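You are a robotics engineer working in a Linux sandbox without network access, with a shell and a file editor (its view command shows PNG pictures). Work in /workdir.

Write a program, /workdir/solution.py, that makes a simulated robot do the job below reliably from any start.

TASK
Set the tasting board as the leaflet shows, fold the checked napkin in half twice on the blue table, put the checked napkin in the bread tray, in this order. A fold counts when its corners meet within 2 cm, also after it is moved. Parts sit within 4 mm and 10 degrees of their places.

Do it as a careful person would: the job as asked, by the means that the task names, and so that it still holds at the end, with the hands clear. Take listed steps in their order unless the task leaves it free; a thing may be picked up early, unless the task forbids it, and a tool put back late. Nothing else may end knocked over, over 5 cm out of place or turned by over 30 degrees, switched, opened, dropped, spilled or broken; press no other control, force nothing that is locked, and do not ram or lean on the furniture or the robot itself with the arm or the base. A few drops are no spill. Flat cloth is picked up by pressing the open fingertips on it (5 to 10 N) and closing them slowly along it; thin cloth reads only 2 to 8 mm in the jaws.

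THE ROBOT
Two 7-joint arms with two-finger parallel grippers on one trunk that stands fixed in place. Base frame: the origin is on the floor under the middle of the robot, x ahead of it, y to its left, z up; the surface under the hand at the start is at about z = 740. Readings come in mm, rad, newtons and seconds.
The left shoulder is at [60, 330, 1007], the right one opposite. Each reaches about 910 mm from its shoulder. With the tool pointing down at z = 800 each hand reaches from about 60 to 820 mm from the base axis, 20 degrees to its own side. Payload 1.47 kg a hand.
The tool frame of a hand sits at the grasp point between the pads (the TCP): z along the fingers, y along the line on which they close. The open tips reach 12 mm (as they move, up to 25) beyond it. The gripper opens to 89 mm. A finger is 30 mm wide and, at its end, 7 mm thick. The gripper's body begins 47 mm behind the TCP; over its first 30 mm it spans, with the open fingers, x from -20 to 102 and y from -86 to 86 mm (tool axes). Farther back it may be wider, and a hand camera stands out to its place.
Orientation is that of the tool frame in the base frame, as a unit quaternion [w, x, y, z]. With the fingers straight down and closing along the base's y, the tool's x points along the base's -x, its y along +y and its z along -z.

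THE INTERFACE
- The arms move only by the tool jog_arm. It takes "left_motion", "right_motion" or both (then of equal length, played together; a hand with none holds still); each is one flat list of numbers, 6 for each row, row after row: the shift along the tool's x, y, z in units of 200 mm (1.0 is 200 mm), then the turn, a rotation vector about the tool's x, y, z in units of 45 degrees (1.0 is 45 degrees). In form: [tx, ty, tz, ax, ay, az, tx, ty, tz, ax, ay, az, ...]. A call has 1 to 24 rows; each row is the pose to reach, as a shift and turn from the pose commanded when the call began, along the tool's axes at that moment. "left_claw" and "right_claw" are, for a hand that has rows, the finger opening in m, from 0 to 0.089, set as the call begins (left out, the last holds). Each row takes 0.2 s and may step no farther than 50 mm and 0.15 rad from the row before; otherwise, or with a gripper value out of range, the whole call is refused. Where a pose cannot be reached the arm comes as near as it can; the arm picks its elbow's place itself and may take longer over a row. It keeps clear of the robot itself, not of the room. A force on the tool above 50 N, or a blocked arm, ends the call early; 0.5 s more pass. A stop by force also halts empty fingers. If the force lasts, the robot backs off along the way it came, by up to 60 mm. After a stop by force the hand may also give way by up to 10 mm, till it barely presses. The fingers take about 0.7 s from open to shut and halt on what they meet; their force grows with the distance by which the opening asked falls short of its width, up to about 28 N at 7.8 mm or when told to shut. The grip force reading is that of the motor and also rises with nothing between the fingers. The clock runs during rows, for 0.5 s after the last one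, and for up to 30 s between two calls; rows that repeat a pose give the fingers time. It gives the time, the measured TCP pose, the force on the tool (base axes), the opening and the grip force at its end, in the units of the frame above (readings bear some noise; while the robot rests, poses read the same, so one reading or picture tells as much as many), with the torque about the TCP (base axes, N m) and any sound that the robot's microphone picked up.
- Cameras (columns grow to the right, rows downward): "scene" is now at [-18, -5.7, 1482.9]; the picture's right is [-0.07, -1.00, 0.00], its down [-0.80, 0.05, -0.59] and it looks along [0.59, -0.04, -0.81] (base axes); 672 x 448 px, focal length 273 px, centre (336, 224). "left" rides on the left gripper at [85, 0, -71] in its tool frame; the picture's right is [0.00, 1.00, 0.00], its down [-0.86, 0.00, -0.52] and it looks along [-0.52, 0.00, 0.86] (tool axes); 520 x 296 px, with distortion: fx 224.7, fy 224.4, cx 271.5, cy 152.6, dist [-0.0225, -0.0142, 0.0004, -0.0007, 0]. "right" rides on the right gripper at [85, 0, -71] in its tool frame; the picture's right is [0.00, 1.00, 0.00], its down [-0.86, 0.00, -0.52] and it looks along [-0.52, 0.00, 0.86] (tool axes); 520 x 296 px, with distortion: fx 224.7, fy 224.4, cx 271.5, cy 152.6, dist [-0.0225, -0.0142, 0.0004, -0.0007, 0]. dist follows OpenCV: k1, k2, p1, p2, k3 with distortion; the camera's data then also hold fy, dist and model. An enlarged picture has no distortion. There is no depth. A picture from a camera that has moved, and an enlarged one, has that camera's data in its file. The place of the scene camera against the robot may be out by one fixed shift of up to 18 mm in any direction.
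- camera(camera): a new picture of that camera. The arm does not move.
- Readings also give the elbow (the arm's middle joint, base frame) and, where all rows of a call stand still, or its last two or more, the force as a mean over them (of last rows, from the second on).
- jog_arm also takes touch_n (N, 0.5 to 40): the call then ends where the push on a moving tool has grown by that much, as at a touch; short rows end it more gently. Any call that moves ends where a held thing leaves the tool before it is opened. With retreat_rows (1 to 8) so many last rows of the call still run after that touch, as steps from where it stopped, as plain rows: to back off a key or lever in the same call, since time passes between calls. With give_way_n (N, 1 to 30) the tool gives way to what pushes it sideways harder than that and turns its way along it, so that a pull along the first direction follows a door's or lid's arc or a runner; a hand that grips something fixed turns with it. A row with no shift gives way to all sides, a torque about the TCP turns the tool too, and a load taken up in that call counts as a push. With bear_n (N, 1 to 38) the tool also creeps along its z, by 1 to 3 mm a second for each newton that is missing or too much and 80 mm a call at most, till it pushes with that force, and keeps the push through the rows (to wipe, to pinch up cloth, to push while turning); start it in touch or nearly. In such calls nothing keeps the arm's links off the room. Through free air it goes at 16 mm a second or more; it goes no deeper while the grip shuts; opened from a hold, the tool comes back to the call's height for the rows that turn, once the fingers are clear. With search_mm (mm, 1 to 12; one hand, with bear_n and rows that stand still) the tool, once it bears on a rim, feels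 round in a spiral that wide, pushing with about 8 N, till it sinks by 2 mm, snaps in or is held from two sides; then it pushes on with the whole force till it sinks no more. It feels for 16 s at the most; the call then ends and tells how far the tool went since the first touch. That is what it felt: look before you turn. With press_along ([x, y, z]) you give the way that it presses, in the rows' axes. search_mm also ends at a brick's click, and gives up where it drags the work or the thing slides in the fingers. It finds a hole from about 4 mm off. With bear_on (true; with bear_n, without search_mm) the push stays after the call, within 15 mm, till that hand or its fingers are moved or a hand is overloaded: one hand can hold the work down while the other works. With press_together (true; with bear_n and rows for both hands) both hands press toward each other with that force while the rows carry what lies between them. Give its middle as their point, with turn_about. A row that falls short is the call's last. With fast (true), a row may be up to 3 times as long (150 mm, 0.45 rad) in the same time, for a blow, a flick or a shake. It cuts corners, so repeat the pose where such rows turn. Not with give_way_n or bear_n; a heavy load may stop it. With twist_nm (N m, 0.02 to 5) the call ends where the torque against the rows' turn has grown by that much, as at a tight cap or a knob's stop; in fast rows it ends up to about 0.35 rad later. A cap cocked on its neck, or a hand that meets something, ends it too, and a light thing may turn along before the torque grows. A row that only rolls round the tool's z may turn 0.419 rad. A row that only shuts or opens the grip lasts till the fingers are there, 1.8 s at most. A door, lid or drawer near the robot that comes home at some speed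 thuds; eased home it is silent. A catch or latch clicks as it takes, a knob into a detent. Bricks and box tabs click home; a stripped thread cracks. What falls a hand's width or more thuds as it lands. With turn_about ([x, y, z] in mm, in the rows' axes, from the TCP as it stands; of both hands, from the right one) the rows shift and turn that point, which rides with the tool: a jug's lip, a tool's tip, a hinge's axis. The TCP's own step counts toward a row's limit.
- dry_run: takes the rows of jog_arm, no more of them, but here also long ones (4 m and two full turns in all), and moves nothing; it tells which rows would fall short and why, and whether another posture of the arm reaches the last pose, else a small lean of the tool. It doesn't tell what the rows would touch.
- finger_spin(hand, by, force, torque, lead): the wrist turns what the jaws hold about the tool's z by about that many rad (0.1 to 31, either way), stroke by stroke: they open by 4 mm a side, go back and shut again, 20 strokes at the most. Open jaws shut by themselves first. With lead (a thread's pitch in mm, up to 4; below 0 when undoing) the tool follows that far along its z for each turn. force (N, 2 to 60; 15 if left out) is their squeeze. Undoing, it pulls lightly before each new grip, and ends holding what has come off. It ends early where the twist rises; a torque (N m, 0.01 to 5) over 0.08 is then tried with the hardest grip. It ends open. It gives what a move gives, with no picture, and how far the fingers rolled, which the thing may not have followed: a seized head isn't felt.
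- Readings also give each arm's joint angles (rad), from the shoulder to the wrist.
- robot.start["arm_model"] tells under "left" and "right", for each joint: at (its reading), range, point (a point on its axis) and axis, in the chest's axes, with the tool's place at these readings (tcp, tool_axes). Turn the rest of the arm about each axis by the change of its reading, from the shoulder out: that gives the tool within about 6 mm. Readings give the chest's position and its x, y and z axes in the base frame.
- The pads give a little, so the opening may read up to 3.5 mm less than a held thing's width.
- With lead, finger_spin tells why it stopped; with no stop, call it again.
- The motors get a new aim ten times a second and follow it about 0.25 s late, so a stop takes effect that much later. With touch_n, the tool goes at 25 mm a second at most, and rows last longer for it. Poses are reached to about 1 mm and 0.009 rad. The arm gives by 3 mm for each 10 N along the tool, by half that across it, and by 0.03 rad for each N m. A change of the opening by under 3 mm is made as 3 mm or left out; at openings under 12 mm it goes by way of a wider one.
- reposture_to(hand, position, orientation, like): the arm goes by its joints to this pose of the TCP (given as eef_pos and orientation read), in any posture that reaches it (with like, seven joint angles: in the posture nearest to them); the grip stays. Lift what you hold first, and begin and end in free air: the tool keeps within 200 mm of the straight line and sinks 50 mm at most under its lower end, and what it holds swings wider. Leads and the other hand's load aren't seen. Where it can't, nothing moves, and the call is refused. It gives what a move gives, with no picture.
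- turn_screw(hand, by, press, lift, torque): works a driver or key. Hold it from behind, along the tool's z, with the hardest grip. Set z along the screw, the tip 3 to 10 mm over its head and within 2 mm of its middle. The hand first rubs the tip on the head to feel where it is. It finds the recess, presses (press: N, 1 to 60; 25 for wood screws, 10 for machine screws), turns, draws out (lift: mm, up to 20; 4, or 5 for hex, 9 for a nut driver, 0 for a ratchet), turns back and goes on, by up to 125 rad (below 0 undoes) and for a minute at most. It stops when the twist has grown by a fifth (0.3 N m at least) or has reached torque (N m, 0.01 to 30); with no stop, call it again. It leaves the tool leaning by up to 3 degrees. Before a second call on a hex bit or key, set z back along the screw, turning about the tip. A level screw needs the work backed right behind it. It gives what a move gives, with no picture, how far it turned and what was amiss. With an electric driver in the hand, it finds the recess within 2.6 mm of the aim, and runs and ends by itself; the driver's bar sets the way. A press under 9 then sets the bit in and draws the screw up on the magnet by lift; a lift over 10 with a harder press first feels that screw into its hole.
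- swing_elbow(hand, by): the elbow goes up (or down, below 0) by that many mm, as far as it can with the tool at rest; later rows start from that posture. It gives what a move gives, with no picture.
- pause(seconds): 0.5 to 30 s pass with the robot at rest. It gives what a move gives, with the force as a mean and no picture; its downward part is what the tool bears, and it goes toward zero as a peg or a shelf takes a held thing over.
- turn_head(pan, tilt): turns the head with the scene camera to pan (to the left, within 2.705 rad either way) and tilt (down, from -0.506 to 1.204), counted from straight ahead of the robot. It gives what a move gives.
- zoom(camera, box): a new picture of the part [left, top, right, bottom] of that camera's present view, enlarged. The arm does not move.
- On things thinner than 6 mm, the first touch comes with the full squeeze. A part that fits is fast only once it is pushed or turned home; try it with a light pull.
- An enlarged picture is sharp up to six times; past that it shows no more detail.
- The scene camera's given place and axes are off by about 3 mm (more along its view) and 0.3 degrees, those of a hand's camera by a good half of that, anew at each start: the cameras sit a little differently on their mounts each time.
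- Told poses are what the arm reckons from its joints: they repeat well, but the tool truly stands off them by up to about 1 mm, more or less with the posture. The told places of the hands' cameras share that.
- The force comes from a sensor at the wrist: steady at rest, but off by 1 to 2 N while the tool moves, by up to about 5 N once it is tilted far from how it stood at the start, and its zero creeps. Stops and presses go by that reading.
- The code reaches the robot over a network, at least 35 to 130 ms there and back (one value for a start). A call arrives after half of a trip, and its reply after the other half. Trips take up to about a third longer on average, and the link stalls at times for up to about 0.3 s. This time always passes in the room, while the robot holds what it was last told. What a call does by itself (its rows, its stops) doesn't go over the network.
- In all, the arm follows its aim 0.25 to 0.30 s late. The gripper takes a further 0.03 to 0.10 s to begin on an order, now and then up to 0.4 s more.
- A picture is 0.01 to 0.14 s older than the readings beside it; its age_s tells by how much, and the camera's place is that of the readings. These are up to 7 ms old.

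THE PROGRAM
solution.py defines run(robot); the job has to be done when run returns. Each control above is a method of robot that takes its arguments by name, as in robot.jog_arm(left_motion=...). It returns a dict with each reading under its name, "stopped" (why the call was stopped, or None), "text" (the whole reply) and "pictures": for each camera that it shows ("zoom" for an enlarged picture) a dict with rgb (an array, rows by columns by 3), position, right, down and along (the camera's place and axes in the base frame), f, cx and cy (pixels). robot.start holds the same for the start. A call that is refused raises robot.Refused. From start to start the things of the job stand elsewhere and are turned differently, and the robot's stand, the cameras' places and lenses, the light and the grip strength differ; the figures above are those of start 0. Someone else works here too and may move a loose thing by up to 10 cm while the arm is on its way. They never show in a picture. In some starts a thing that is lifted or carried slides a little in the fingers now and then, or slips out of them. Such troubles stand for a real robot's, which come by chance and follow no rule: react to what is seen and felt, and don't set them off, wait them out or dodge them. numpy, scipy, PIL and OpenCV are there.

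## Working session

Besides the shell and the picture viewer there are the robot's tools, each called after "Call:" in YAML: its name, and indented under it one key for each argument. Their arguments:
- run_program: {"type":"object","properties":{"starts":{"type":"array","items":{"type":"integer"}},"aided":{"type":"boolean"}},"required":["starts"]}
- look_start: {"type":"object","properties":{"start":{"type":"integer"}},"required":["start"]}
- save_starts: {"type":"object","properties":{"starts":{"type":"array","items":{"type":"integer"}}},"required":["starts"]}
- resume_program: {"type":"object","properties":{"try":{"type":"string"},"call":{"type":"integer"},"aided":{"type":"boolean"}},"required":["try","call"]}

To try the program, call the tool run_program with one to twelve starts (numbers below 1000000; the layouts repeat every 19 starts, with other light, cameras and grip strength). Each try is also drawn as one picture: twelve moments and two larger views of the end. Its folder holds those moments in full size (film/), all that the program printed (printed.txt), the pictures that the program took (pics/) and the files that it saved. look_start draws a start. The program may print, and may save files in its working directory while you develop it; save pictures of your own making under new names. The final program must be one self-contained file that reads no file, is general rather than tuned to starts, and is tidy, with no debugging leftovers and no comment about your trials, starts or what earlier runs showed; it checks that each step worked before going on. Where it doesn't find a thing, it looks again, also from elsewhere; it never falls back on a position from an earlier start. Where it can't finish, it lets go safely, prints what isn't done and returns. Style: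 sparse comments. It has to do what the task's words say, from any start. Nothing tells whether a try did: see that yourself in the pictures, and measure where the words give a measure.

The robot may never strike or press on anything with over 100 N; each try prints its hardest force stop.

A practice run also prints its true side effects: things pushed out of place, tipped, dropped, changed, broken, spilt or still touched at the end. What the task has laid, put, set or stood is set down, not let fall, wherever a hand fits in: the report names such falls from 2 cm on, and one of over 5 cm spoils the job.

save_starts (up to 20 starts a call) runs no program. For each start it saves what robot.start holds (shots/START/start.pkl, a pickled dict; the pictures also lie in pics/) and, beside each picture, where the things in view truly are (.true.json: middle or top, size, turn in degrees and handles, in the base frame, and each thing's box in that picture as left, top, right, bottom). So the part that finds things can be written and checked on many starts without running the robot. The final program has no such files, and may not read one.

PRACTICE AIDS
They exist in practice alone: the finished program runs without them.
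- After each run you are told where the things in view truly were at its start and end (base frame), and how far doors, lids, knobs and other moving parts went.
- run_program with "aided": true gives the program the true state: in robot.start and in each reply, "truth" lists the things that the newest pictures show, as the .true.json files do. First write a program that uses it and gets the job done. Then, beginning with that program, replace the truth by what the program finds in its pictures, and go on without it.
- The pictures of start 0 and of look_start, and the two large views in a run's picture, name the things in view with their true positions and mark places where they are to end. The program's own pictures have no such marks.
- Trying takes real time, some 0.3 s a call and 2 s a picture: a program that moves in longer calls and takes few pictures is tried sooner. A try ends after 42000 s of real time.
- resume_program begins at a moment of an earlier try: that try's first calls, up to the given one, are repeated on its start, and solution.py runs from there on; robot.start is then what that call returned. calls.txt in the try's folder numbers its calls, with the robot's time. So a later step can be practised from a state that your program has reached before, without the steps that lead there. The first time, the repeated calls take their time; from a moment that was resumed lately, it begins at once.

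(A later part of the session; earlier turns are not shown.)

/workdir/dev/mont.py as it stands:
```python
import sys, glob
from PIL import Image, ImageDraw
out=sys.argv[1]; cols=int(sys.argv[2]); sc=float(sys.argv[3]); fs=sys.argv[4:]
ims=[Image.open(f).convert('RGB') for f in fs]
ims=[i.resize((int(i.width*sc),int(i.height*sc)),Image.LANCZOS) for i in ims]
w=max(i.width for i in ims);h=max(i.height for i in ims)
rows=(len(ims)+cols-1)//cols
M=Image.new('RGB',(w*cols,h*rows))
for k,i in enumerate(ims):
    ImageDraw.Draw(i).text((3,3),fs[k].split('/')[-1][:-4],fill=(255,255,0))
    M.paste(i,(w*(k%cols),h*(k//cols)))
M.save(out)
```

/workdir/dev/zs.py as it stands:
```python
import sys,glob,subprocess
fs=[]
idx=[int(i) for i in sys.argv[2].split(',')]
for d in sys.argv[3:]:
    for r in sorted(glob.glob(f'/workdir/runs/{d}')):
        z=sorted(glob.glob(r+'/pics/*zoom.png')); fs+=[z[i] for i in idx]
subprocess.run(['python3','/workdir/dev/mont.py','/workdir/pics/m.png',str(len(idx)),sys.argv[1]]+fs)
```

Call:
run_program:
  starts: [0,19,38,57]
  aided: true

```text
start 0: the program ran to its end; ended at 68 s after 41 calls; force stops 0; side effects: none; picture: runs/028_start0/film.png
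truly, at the start (base frame, mm): beer tasting board middle [652.0, -414.0, 751.0], turned -76.0 degrees; tasting glass middle [509.0, -237.0, 784.0], turned 14.0 degrees; wheat beer card middle [370.0, -408.0, 770.0], turned -90.0 degrees; tasting glass middle [485.0, -345.0, 784.0], turned -122.0 degrees; pale beer card middle [370.0, -275.0, 770.0], turned -90.0 degrees; tasting glass middle [328.0, -417.0, 784.0], turned -3.0 degrees; amber beer card middle [370.0, -474.0, 770.0], turned -90.0 degrees; tasting glass middle [508.0, -478.0, 784.0], turned 24.0 degrees; hoppy beer card middle [370.0, -342.0, 770.0], turned -90.0 degrees; checked napkin middle [516.0, 5.0, 740.0], its own corners [[325.0, 186.0, 741.0], [338.0, -176.0, 741.0], [698.0, -170.0, 741.0], [685.0, 193.0, 741.0]], 100% lying open; blue table top [645.0, -30.0, 740.0], turned -90.0 degrees; bread tray top [602.0, 366.0, 745.0], turned -98.0 degrees; leaflet middle [867.0, -378.0, 873.0], turned -86.0 degrees
truly, at the end (base frame, mm): beer tasting board middle [652.0, -414.0, 751.0], turned -76.0 degrees; tasting glass middle [509.0, -237.0, 784.0], turned 14.0 degrees; wheat beer card middle [370.0, -408.0, 770.0], turned -90.0 degrees; tasting glass middle [485.0, -345.0, 784.0], turned -122.0 degrees; pale beer card middle [370.0, -275.0, 770.0], turned -90.0 degrees; tasting glass middle [328.0, -417.0, 784.0], turned -3.0 degrees; amber beer card middle [370.0, -474.0, 770.0], turned -90.0 degrees; tasting glass middle [508.0, -478.0, 784.0], turned 24.0 degrees; hoppy beer card middle [370.0, -342.0, 770.0], turned -90.0 degrees; checked napkin middle [505.0, -10.0, 751.0], its own corners [[576.0, 88.0, 741.0], [596.0, 9.0, 741.0], [568.0, -64.0, 741.0], [583.0, 96.0, 741.0]],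 27% lying open; blue table top [645.0, -30.0, 740.0], turned -90.0 degrees; bread tray top [602.0, 366.0, 745.0], turned -98.0 degrees; bread tray middle [602.0, 366.0, 755.0], turned -98.0 degrees; leaflet middle [867.0, -378.0, 873.0], turned -86.0 degrees
VARIANT 2
pinch [(2.0, 28.1), (2.0, 27.6)] [[8, 7], [10, 5]]
  corners [[317, 100, 742], [325, 93, 741], [685, 101, 741], [678, 106, 742]] top 753.0 open 0.52
   pairs [-8.  7.] [-7.  5.]
pinch [(10.8, 25.1), (6.8, 21.6)] [[16, 13, 13], [16, 15, 12]]
SHORT left [502.  94. 782.] [497.6  96.6 773.1] [0.288, 0.387, 0.178, 2.173, 0.052, 0.555, 1.998]
   along [-161 -154  162  153] across [ 4 -4 -5  5] z [1 0 0 1] spread 323
   along [-26  -9  32   3] across [ 47 -26 -74  53] z [28  0  0 42] spread 137
  grips [(10.5, 25.3), (2.8, 11.1)]
[-0.2 -0.6 -0.2] [-0.4  0.1 -0.3]
   along [  4 -15  15  -3] across [-56  24  96 -64] z [0 0 0 0] spread 161

start 19: the program ran to its end; ended at 66 s after 38 calls; force stops 0; side effects: none; picture: runs/028_start19/film.png
truly, at the start (base frame, mm): beer tasting board middle [652.0, -414.0, 751.0], turned -76.0 degrees; tasting glass middle [509.0, -237.0, 784.0], turned 14.0 degrees; wheat beer card middle [370.0, -408.0, 770.0], turned -90.0 degrees; tasting glass middle [485.0, -345.0, 784.0], turned -122.0 degrees; pale beer card middle [370.0, -275.0, 770.0], turned -90.0 degrees; tasting glass middle [328.0, -417.0, 784.0], turned -3.0 degrees; amber beer card middle [370.0, -474.0, 770.0], turned -90.0 degrees; tasting glass middle [508.0, -478.0, 784.0], turned 24.0 degrees; hoppy beer card middle [370.0, -342.0, 770.0], turned -90.0 degrees; checked napkin middle [516.0, 5.0, 740.0], its own corners [[325.0, 186.0, 741.0], [338.0, -176.0, 741.0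], [698.0, -170.0, 741.0], [685.0, 193.0, 741.0]], 100% lying open; blue table top [645.0, -30.0, 740.0], turned -90.0 degrees; bread tray top [602.0, 366.0, 745.0], turned -98.0 degrees; leaflet middle [867.0, -378.0, 873.0], turned -86.0 degrees
truly, at the end (base frame, mm): beer tasting board middle [652.0, -414.0, 751.0], turned -76.0 degrees; tasting glass middle [509.0, -237.0, 784.0], turned 14.0 degrees; wheat beer card middle [370.0, -408.0, 770.0], turned -90.0 degrees; tasting glass middle [485.0, -345.0, 784.0], turned -122.0 degrees; pale beer card middle [370.0, -275.0, 770.0], turned -90.0 degrees; tasting glass middle [328.0, -417.0, 784.0], turned -3.0 degrees; amber beer card middle [370.0, -474.0, 770.0], turned -90.0 degrees; tasting glass middle [508.0, -478.0, 784.0], turned 24.0 degrees; hoppy beer card middle [370.0, -342.0, 770.0], turned -90.0 degrees; checked napkin middle [513.0, 3.0, 750.0], its own corners [[588.0, 106.0, 741.0], [552.0, 26.0, 740.0], [625.0, 1.0, 741.0], [585.0, 109.0, 742.0]], 29% lying open; blue table top [645.0, -30.0, 740.0], turned -90.0 degrees; bread tray top [602.0, 366.0, 745.0], turned -98.0 degrees; bread tray middle [602.0, 366.0, 755.0], turned -98.0 degrees; leaflet middle [867.0, -378.0, 873.0], turned -86.0 degrees
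VARIANT 1
pinch [(1.9, 26.9), (1.9, 27.1)] [[7, 7], [8, 7]]
  corners [[319, 119, 742], [328, 114, 741], [688, 117, 741], [680, 124, 742]] top 752.0 open 0.52
   pairs [-9.  5.] [-8.  7.]
pinch [(10.8, 26.8), (9.2, 22.6)] [[14, 13, 13], [16, 13, 10]]
SHORT left [505. 112. 781.] [499.6 113.4 772.3] [0.302, 0.374, 0.129, 2.194, 0.094, 0.55, 1.923]
   along [-162 -156  164  154] across [ 2 -3 -4  5] z [1 0 0 1] spread 327
   along [ -8 -53  61   0] across [ 49 -38 -62  51] z [27  0  0 40] spread 135
  grips [(10.5, 26.4), (3.2, 6.4)]
[ 0.1 -0.1  0. ] [-0.3  0.5  0.4]
   along [ -1  36 -37   2] across [-45  34  60 -49] z [ 0 -1  0  1] spread 115

start 38: the program ran to its end; ended at 75 s after 41 calls; force stops 0; side effects: none; picture: runs/028_start38/film.png
truly, at the start (base frame, mm): beer tasting board middle [652.0, -415.0, 751.0], turned -76.0 degrees; tasting glass middle [509.0, -237.0, 784.0], turned 14.0 degrees; wheat beer card middle [370.0, -408.0, 770.0], turned -90.0 degrees; tasting glass middle [485.0, -345.0, 784.0], turned -122.0 degrees; pale beer card middle [370.0, -276.0, 770.0], turned -90.0 degrees; tasting glass middle [328.0, -417.0, 784.0], turned -3.0 degrees; amber beer card middle [370.0, -474.0, 770.0], turned -90.0 degrees; tasting glass middle [508.0, -478.0, 784.0], turned 24.0 degrees; hoppy beer card middle [370.0, -342.0, 770.0], turned -90.0 degrees; checked napkin middle [516.0, 5.0, 740.0], its own corners [[325.0, 186.0, 741.0], [338.0, -176.0, 741.0], [698.0, -171.0, 741.0], [685.0, 193.0, 741.0]], 100% lying open; blue table top [645.0, -30.0, 740.0], turned -90.0 degrees; bread tray top [602.0, 366.0, 745.0], turned -98.0 degrees
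truly, at the end (base frame, mm): beer tasting board middle [652.0, -415.0, 751.0], turned -76.0 degrees; tasting glass middle [509.0, -237.0, 784.0], turned 14.0 degrees; wheat beer card middle [370.0, -408.0, 770.0], turned -90.0 degrees; tasting glass middle [485.0, -345.0, 784.0], turned -122.0 degrees; pale beer card middle [370.0, -276.0, 770.0], turned -90.0 degrees; tasting glass middle [328.0, -417.0, 784.0], turned -3.0 degrees; amber beer card middle [370.0, -474.0, 770.0], turned -90.0 degrees; tasting glass middle [508.0, -478.0, 784.0], turned 24.0 degrees; hoppy beer card middle [370.0, -342.0, 770.0], turned -90.0 degrees; checked napkin middle [509.0, -5.0, 749.0], its own corners [[574.0, 106.0, 741.0], [602.0, 24.0, 742.0], [586.0, -51.0, 757.0], [582.0, 105.0, 741.0]], 29% lying open; blue table top [645.0, -30.0, 740.0], turned -90.0 degrees; bread tray top [602.0, 366.0, 745.0], turned -98.0 degrees; bread tray middle [602.0, 366.0, 755.0], turned -98.0 degrees; leaflet middle [866.0, -378.0, 873.0], turned -86.0 degrees
VARIANT 3
pinch [(2.0, 10.1), (2.0, 27.9)] [[7, 7], [10, 5]]
  corners [[317, 101, 743], [324, 94, 741], [684, 103, 741], [677, 108, 742]] top 754.0 open 0.53
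   pairs [-7.  7.] [-7.  5.]
pinch [(10.0, 26.9), (2.8, 11.9)] [[16, 12, 12], [16, 14, 11]]
SHORT left [501.  96. 782.] [496.1  97.2 772.5] [0.298, 0.384, 0.166, 2.18, 0.058, 0.553, 2.0]
   along [-160 -155  164  152] across [ 2 -6 -2  6] z [2 0 0 1] spread 324
   along [-21  -9  31  -1] across [ 42 -28 -62  48] z [27  0  0 41] spread 122
  grips [(10.0, 26.2), (2.8, 11.8)]
[-0.4 -0.3 -0.4] [0.1 0.  0. ]
   along [ 11 -16   2   3] across [-60  22  97 -59] z [ 0  1 16  0] spread 158

start 57: the program ran to its end; ended at 66 s after 38 calls; force stops 0; side effects: none; picture: runs/028_start57/film.png
truly, at the start (base frame, mm): beer tasting board middle [652.0, -414.0, 751.0], turned -76.0 degrees; tasting glass middle [509.0, -237.0, 784.0], turned 14.0 degrees; wheat beer card middle [370.0, -408.0, 770.0], turned -90.0 degrees; tasting glass middle [485.0, -345.0, 784.0], turned -122.0 degrees; pale beer card middle [370.0, -275.0, 770.0], turned -90.0 degrees; tasting glass middle [328.0, -417.0, 784.0], turned -3.0 degrees; amber beer card middle [370.0, -474.0, 770.0], turned -90.0 degrees; tasting glass middle [508.0, -478.0, 784.0], turned 24.0 degrees; hoppy beer card middle [370.0, -342.0, 770.0], turned -90.0 degrees; checked napkin middle [516.0, 5.0, 740.0], its own corners [[325.0, 186.0, 741.0], [338.0, -176.0, 741.0], [698.0, -170.0, 741.0], [685.0, 193.0, 741.0]], 100% lying open; blue table top [645.0, -30.0, 740.0], turned -90.0 degrees; bread tray top [602.0, 366.0, 745.0], turned -98.0 degrees
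truly, at the end (base frame, mm): beer tasting board middle [652.0, -414.0, 751.0], turned -76.0 degrees; tasting glass middle [509.0, -237.0, 784.0], turned 14.0 degrees; wheat beer card middle [370.0, -408.0, 770.0], turned -90.0 degrees; tasting glass middle [485.0, -345.0, 784.0], turned -122.0 degrees; pale beer card middle [370.0, -275.0, 770.0], turned -90.0 degrees; tasting glass middle [328.0, -417.0, 784.0], turned -3.0 degrees; amber beer card middle [370.0, -474.0, 770.0], turned -90.0 degrees; tasting glass middle [508.0, -478.0, 784.0], turned 24.0 degrees; hoppy beer card middle [370.0, -342.0, 770.0], turned -90.0 degrees; checked napkin middle [512.0, 1.0, 748.0], its own corners [[582.0, 113.0, 741.0], [548.0, 11.0, 741.0], [654.0, -27.0, 741.0], [583.0, 117.0, 742.0]], 32% lying open; blue table top [645.0, -30.0, 740.0], turned -90.0 degrees; bread tray top [602.0, 366.0, 745.0], turned -98.0 degrees; bread tray middle [602.0, 366.0, 755.0], turned -98.0 degrees; leaflet middle [867.0, -378.0, 873.0], turned -86.0 degrees
VARIANT 0
pinch [(3.2, 3.1), (2.0, 26.1)] [[7, 8], [8, 6]]
  corners [[316, 118, 742], [323, 111, 741], [683, 122, 741], [676, 127, 742]] top 753.0 open 0.53
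   pairs [-7.  7.] [-7.  5.]
pinch [(10.7, 23.0), (9.9, 25.9)] [[15, 13, 13], [16, 14, 12]]
SHORT left [500. 113. 781.] [495.  114.6 772.1] [0.272, 0.363, 0.162, 2.217, 0.066, 0.536, 1.97]
SHORT right [500. -41. 782.] [496.3 -42.1 773.6] [-0.222, 0.634, 0.813, 2.04, -0.585, 0.686, 2.485]
   along [-163 -157  165  155] across [ 4 -3 -4  2] z [1 0 0 1] spread 328
   along [ -5 -44  44   4] across [ 57 -54 -57  54] z [27  0  0 41] spread 128
  grips [(10.7, 22.8), (9.9, 25.3)]
[-0.1 -3.1 -0.3] [0. 3. 0.]
   along [  8  45 -60   7] across [-60  41  82 -64] z [0 0 0 1] spread 161
```

```bash
cd /workdir && python3 dev/zs.py 0.5 0,1,2,3 '028_*'
```

```text
(no output)
```

View /workdir/pics/m.png

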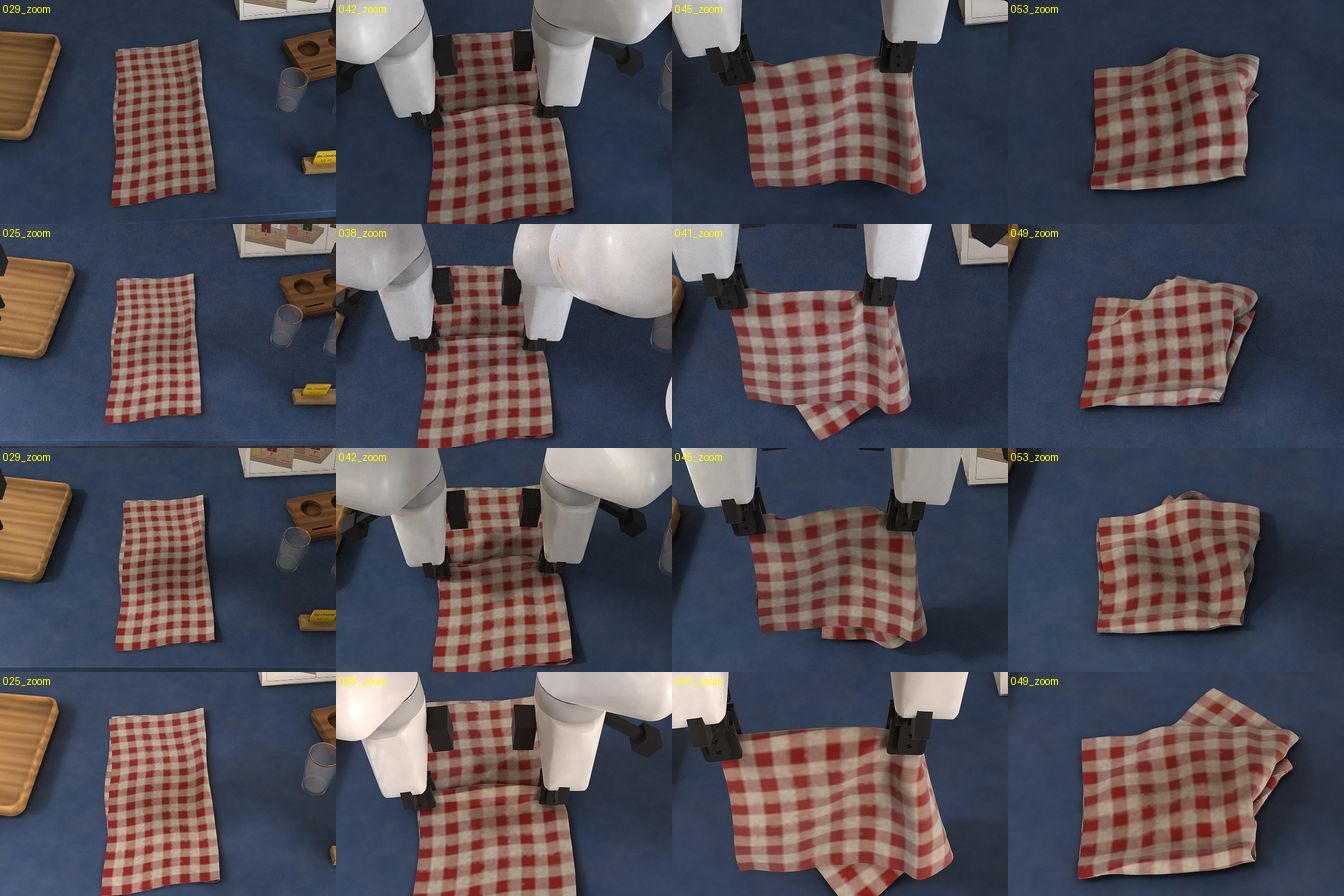

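```bash
cd /workdir; ls; ls dev; cat dev/lib2.py
```

```text
dev
pics
runs
shots
solution.py
start0
dev_sum.py
lay.py
lib0.py
lib1.py
lib2.py
mont.py
top.py
tops.py
viz.py
zs.py
import math
import numpy as np
import cv2
from scipy.spatial.transform import Rotation as Rot
PI=math.pi
def quat_R(q): return Rot.from_quat([q[1], q[2], q[3], q[0]]).as_matrix()
def rz(a): return Rot.from_rotvec([0,0,a]).as_matrix()
DOWN = np.array([[-1.,0,0],[0,1,0],[0,0,-1]])
def unit(v): v=np.array(v,float); return v/np.linalg.norm(v)
# pose = x,y,z,yaw,lean_x,lean_y ; lean = direction in which the fingertips swing, rad
def pose(p,yaw,lean=(0,0)): return np.array([p[0],p[1],p[2],yaw,lean[0],lean[1]],float)
def axes(P): return Rot.from_rotvec([P[5],-P[4],0]).as_matrix()@rz(P[3])@DOWN
def to_pose(p,R,near):
    z=R[:,2]; t=math.acos(np.clip(-z[2],-1,1)); n=math.hypot(z[0],z[1])
    l=z[:2]*(t/n) if n>1e-9 else np.zeros(2)
    Y=Rot.from_rotvec([l[1],-l[0],0]).as_matrix().T@R@DOWN
    y=math.atan2(Y[1,0],Y[0,0])
    return pose(p,near+(y-near+PI)%(2*PI)-PI,l)
class Bot:
    def __init__(s, robot):
        s.r = robot; s.last = robot.start; s.cmd = {}
        for h in ('left','right'):
            q7=s.last[h+'_joint angles'][6]
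            s.cmd[h]=to_pose(s.pos(h),s.rot(h),PI+(q7 if h=='left' else -q7))
    def pos(s,h): return np.array(s.last[h+'_eef_pos'],float)
    def rot(s,h): return quat_R(s.last[h+'_orientation'])
    def force(s,h): return np.array(s.last[h+'_wrist_force'],float)
    def sync(s,h): s.cmd[h] = to_pose(s.pos(h), s.rot(h), s.cmd[h][3])
    def play(s, paths, claws={}, **kw):
        n = max(len(p) for p in paths.values())
        paths = {h: list(p)+[p[-1]]*(n-len(p)) for h,p in paths.items()}
        for k in range(0,n,24):
            a = dict(kw)
            for h,p in paths.items():
                p0,R0 = s.cmd[h][:3],axes(s.cmd[h]); rows=[]
                for P in p[k:k+24]:
                    rows += list(R0.T@(P[:3]-p0)/200)+list(Rot.from_matrix(R0.T@axes(P)).as_rotvec()/(PI/4))
                a[h+'_motion']=[float(v) for v in rows]
                if h in claws: a[h+'_claw']=claws[h]/1000
            s.last = s.r.jog_arm(**a)
            for h,p in paths.items():
                s.cmd[h]=p[k:k+24][-1].copy()
                e=np.linalg.norm(s.pos(h)-s.cmd[h][:3])
                if s.last['stopped'] or 'bear_n' in kw: s.sync(h)
                elif e>6:
                    (e>9 and print('SHORT',h,s.cmd[h][:3].round(),s.pos(h),s.last[h+'_joint angles'])); s.sync(h)
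            if s.last['stopped']: break
        return s.last
    def steps(s,a,b,step=45.,turn=0.14):
        return max(1,int(math.ceil(max(np.linalg.norm(b[:3]-a[:3])/step,(abs(b[3]-a[3])+np.linalg.norm(b[4:]-a[4:]))/turn))))
    def move(s,goals,claws={},step=45.,**kw):
        n=max(s.steps(s.cmd[h],g,step) for h,g in goals.items())
        return s.play({h:[s.cmd[h]+(g-s.cmd[h])*i/n for i in range(1,n+1)] for h,g in goals.items()},claws,**kw)
    def go(s,h,p,yaw=None,lean=None,claw=None,step=45.,**kw):
        c=s.cmd[h]
        g=pose(p,c[3] if yaw is None else yaw,c[4:] if lean is None else lean)
        return s.move({h:g},{} if claw is None else {h:claw},step,**kw)

def proj(pic,P):
    d=np.array(P,float)-np.array(pic['position'])
    z=d@np.array(pic['along'])
    return np.array([pic['cx']+pic['f']*(d@np.array(pic['right']))/z, pic['cy']+pic.get('fy',pic['f'])*(d@np.array(pic['down']))/z])
def snap(b,P,half,cam='scene'):
    if cam!='scene' or not hasattr(b,'scene'):
        pic=b.r.camera(camera=cam)['pictures'][cam]
        if cam=='scene': b.scene=pic
    else: pic=b.scene
    u=proj(pic,P); H,W=pic['rgb'].shape[:2]
    u=np.clip(u,[half,half*H/W],[W-half,H-half*H/W])
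    box=[int(u[0]-half),int(u[1]-half*H/W),int(u[0]+half),int(u[1]+half*H/W)]
    box=[max(0,box[0]),max(0,box[1]),min(W,box[2]),min(H,box[3])]
    r=b.r.zoom(camera=cam,box=box)
    return r
def napkin(r):
    for t in r.get('truth',[]):
        if t['name']=='checked napkin': return t
def corners(r):
    t=napkin(r)
    if t: print('  corners',[[int(v) for v in c] for c in t['own_corners']],'top',t['top_z'],'open',t['lies_open']); return np.array(t['own_corners'])
def hold(b,hs,n,claw=None,**kw):
    return b.play({h:[b.cmd[h]]*n for h in hs},{} if claw is None else {h:claw for h in hs},**kw)
def brief(b,h,tag=''):
    L=b.last
    print(tag,h[0],'t',L['clock'],'p',L[h+'_eef_pos'],'F',L[h+'_wrist_force'],'w',L[h+'_width'],L[h+'_grasp_force'],L['stopped'] or '')
def variant(n):
    import os
    k=0
    while True:
        try:
            os.close(os.open(f'/tmp/variant_{k}',os.O_CREAT|os.O_EXCL)); print('VARIANT',k%n); return k%n
        except FileExistsError: k+=1
def ext(w): return float(np.interp(w,[0,10,20,30,40,50,60,70,89],[24.6,25.2,25.3,25,24.3,23.2,21.4,19,12.5]))
def tcp_for(tip,yaw,lean,w):
    """TCP pose that puts the lowest fingertip edge at tip"""
    P=pose(tip,yaw,lean); R=axes(P)
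    s=-np.sign(R[2,0]) if abs(R[2,0])>0.03 else 0
    P[:3]-=R@np.array([s*TIPW,0,ext(w)])
    return P
TIPW=8.
def press(b,h,F,zmin):
    c=b.cmd[h].copy(); c[2]=zmin
    b.move({h:c},touch_n=2.5)
def frame(C):
    c=C.mean(0)
    get=lambda sx,sy: C[np.argmax((C-c)@[sx,sy,0])].copy()
    FL,FR,NL,NR=get(1,1),get(1,-1),get(-1,1),get(-1,-1)
    ex=FL+FR-NL-NR; ex[2]=0; ex=unit(ex); ey=np.cross([0,0,1],ex); a=math.atan2(ex[1],ex[0])
    return c,FL,FR,NL,NR,ex,ey,a
UP=np.array([0,0,1,0,0,0.])
def through(b,base,offs,step=20):
    """all hands follow base pose + offsets"""
    paths={h:[] for h in base}; cur={h:b.cmd[h] for h in base}
    for o in offs:
        g={h:base[h]+(o[h] if isinstance(o,dict) else np.r_[o,[0]*(6-len(o))]) for h in base}
        n=max(b.steps(cur[h],g[h],step) for h in g)
        for h in g: paths[h]+=[cur[h]+(g[h]-cur[h])*i/n for i in range(1,n+1)]
        cur=g
    b.play(paths)
def spread(C): return round(max(np.linalg.norm(p-q) for p in C for q in C))
def grab(b,spec,w,F,st,verbose=True):
    G={h:tcp_for(np.array([t[0],t[1],741.]),y,l,w) for h,(t,y,l) in spec.items()}
    b.move({h:g+UP*90 for h,g in G.items()},{h:w for h in G})
    b.move({h:g+UP*24 for h,g in G.items()})
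    for h in G: press(b,h,F,G[h][2]-12)
    hold(b,list(G),5,bear_n=F)
    log=[]
    for ww in list(range(w-st,13,-st))+[0]:
        hold(b,list(G),1,claw=ww,bear_n=F)
        log.append([round(b.last[h+'_wrist_force'][2]) for h in G])
    hold(b,list(G),2)
    print('grab',[(b.last[h+'_width'],b.last[h+'_grasp_force']) for h in G],np.array(log).T.tolist())
    base={h:b.cmd[h].copy() for h in G}
    b.move({h:base[h]+UP*10 for h in G})
    for h in G: b.sync(h)
    return base
def grips(b,hs): print('  grips',[(b.last[h+'_width'],b.last[h+'_grasp_force']) for h in hs])
EZ=np.array([0,0,1.])
def laypath(d,L,end,drag,zend):
    """offsets from base: hang length L, finish at `end` along d"""
    s0=end-drag-L
    pts=[(s0-25,L+25),(s0,L-2),(s0+L*0.3,L*0.72),(s0+L*0.6,L*0.42),(s0+L*0.85,L*0.2),(s0+L+0.3*drag,zend+4),(end,zend)]
    return [d*s+EZ*z for s,z in pts]
def thing(r,name):
    for t in r.get('truth',[]):
        if t['name']==name: return t
def rel(C,d):
    n=np.cross(EZ,d); m=C.mean(0)
    print('   along',((C-m)@d).round().astype(int),'across',((C-m)@n).round().astype(int),'z',(C[:,2]-741).astype(int),'spread',spread(C))
def truec(b,c,half=90): return np.array(napkin(snap(b,c,half))['own_corners'])

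def pinch(b,spec,F,st,watch=None):
    """spec: hand -> dict(p, yaw, lean, w, shift); shift = unit vector along which the moving finger goes (0: both move)"""
    G={h:tcp_for(np.array([s['p'][0],s['p'][1],s.get('z',741.)]),s['yaw'],s['lean'],s['w']) for h,s in spec.items()}
    b.move({h:g+UP*70 for h,g in G.items()},{h:spec[h]['w'] for h in G})
    b.move({h:g+UP*16 for h,g in G.items()})
    for h in G: press(b,h,F,G[h][2]-12)
    hold(b,list(G),4,bear_n=F)
    n=max(int(math.ceil((s['w']-14)/st)) for s in spec.values()); log=[]
    for k in range(1,n+2):
        goal={}; claws={}
        for h,s in spec.items():
            w=s['w']+(14-s['w'])*k/n if k<=n else 0
            g=G[h].copy(); g[2]=b.cmd[h][2]; g[:2]+=np.array(s['shift'])[:2]*(s['w']-max(w,4))/2
            goal[h]=[g]; claws[h]=w
        b.play(goal,claws,bear_n=F)
        log.append([[round(v) for v in b.last[h+'_wrist_force']] for h in G])
        if watch: watch(k)
    hold(b,list(G),1)
    print('pinch',[(b.last[h+'_width'],b.last[h+'_grasp_force']) for h in G],[[l[i][2] for l in log] for i in range(len(G))])
    base={}
    for h,s in spec.items():
        base[h]=G[h].copy(); base[h][:2]+=np.array(s['shift'])[:2]*(s['w']-4)/2; base[h][2]=b.pos(h)[2]
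    b.move({h:b.cmd[h]+UP*14 for h in G})
    for h in G: b.sync(h)
    return base
def park(b): b.move({'left':pose([450,300,930],1.5*PI),'right':pose([450,-300,930],PI/2)})
```

```bash
cd /workdir; tail -n +$(($(wc -l < dev/lib2.py)+1)) solution.py; cat shots/0/pics/000_scene.true.json 2>/dev/null | head -c 5000; ls shots/0 shots/0/*
```

```text
def run(robot):
    try: main(robot)
    except robot.Refused as e: print('REFUSED',e)
def main(robot):
    b=Bot(robot); v=variant(4); ez=EZ
    C=np.array(napkin(robot.start)['own_corners'])
    c,FL,FR,NL,NR,ex,ey,a=frame(C)
    b.move({'left':pose([560,200,950],PI),'right':pose([360,-200,950],PI)})
    F,N=(FL+FR)/2-ex*14,(NL+NR)/2+ex*26
    base=pinch(b,{'left':dict(p=F,yaw=PI+a,lean=ex[:2]*0.3,w=40,shift=(0,0)),'right':dict(p=N,yaw=PI+a,lean=(0,0),w=40,shift=(0,0))},7,40)
    base={h:g+np.r_[-10,0,0,0,0,0] for h,g in base.items()}
    through(b,base,[ez*195]+laypath(-ey,170,50,50,10))
    hs=list(base); e=-ey*50
    if v<2:
        z=[5,2.5][v]
        through(b,base,[e+ez*(z+2)])
        hold(b,hs,2,claw=20)
        through(b,base,[e-ey*5+ez*z,e-ey*40+ez*z],step=6)
    else:
        hold(b,hs,2,claw=30)
        through(b,base,[e+ez*40,e+ey*45+ez*40,e+ey*45+ez*12])
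        for h in hs: press(b,h,2,base[h][2]-10)
        Fs=[2,4][v-2]
        hold(b,hs,3,bear_n=Fs)
        b.move({h:b.cmd[h]+np.r_[-ey*20,0,0,0] for h in hs},step=5,bear_n=Fs)
    b.move({h:b.cmd[h]+UP*100 for h in hs})
    park(b)
    C2=corners(snap(b,c,100)); print('   pairs',(C2[0]-C2[1])[:2],(C2[3]-C2[2])[:2])
    o=np.argsort(C2@ex); n=C2[o[:2]].mean(0); f=C2[o[2:]].mean(0); ex=unit((f-n)*[1,1,0]); ey=np.cross(ez,ex); a=math.atan2(ex[1],ex[0])
    m=(n+f)/2; m[2]=741; E=m+ey*(((C2[1]+C2[2])/2-m)@ey+8.6)
    base=pinch(b,{'left':dict(p=E-ey*6,yaw=1.5*PI+a,lean=-ey[:2]*0.1,w=54,shift=(0,0)),'right':dict(p=m-ey*166-ex*3,yaw=PI/2+a,lean=ey[:2]*0.1,w=54,shift=(0,0))},12,20)
    rel(truec(b,c,70),ex)
    through(b,base,[ez*190]); rel(truec(b,c+ez*120,60),ex); grips(b,base); print(b.force('left'),b.force('right'))
    d=-ex
    through(b,base,laypath(d,158,70,50,10))
    hold(b,list(base),3,claw=30)
    through(b,base,[ez*100+d*70])
    park(b)
    C3=truec(b,c,60); rel(C3,d)
{"time_s": 0.0, "things": [{"name": "beer tasting board", "centre": [652.0, -414.0, 751.0], "size": [296.0, 108.0, 22.0], "yaw": -76.0, "tilt": 0, "foot_top_z": [740.0, 762.0], "box": [389, 169, 478, 211]}, {"name": "tasting glass", "centre": [509.0, -237.0, 784.0], "size": [53.0, 53.0, 88.0], "yaw": 14.0, "tilt": 0, "foot_top_z": [740.0, 828.0], "box": [385, 202, 405, 230]}, {"name": "wheat beer card", "centre": [370.0, -408.0, 770.0], "size": [44.0, 3.0, 50.0], "yaw": -90.0, "tilt": 0, "foot_top_z": [745.0, 795.0], "box": [450, 249, 469, 257]}, {"name": "tasting glass", "centre": [485.0, -345.0, 784.0], "size": [53.0, 53.0, 88.0], "yaw": -122.0, "tilt": 0, "foot_top_z": [740.0, 828.0], "box": [419, 206, 442, 234]}, {"name": "pale beer card", "centre": [370.0, -275.0, 770.0], "size": [44.0, 3.0,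 50.0], "yaw": -90.0, "tilt": 0, "foot_top_z": [745.0, 795.0], "box": [407, 251, 425, 260]}, {"name": "tasting glass", "centre": [328.0, -417.0, 784.0], "size": [53.0, 53.0, 88.0], "yaw": -3.0, "tilt": 0, "foot_top_z": [740.0, 828.0], "box": [456, 248, 485, 277]}, {"name": "amber beer card", "centre": [370.0, -474.0, 770.0], "size": [44.0, 3.0, 50.0], "yaw": -90.0, "tilt": 0, "foot_top_z": [745.0, 795.0], "box": [472, 247, 492, 256]}, {"name": "tasting glass", "centre": [508.0, -478.0, 784.0], "size": [53.0, 53.0, 88.0], "yaw": 24.0, "tilt": 0, "foot_top_z": [740.0, 828.0], "box": [456, 198, 482, 227]}, {"name": "hoppy beer card", "centre": [370.0, -342.0, 770.0], "size": [44.0, 3.0, 50.0], "yaw": -90.0, "tilt": 0, "foot_top_z": [745.0, 795.0], "box": [429, 250, 447, 258]}, {"name": "checked napkin", "centre": [516.0, 5.0, 740.0], "corners": [[325.0, 186.0, 741.0], [338.0, -176.0, 741.0], [698.0, -170.0, 741.0], [685.0, 193.0, 741.0]], "top_z": 743.0, "own_corners": [[325.0, 186.0, 741.0], [338.0, -176.0, 741.0], [698.0, -170.0, 741.0], [685.0, 193.0, 741.0]], "lies_open": 1.0, "box": [258, 185, 382, 284]}, {"name": "blue table", "top": [645.0, -30.0, 740.0], "size": [1220.0, 700.0], "yaw": -90.0}, {"name": "bread tray", "top": [602.0, 366.0, 745.0], "size": [243.0, 243.0], "yaw": -98.0}, {"name": "leaflet", "centre": [867.0, -378.0, 873.0], "size": [420.0, 193.0, 265.0], "yaw": -86.0, "tilt": 0, "foot_top_z": [740.0, 1005.0], "box": [355, 79, 479, 174]}]}shots/0/start.pkl

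shots/0:
pics
start.pkl

shots/0/pics:
000_left.json
000_left.png
000_left.true.json
000_right.json
000_right.png
000_right.true.json
000_scene.json
000_scene.png
000_scene.true.json
```

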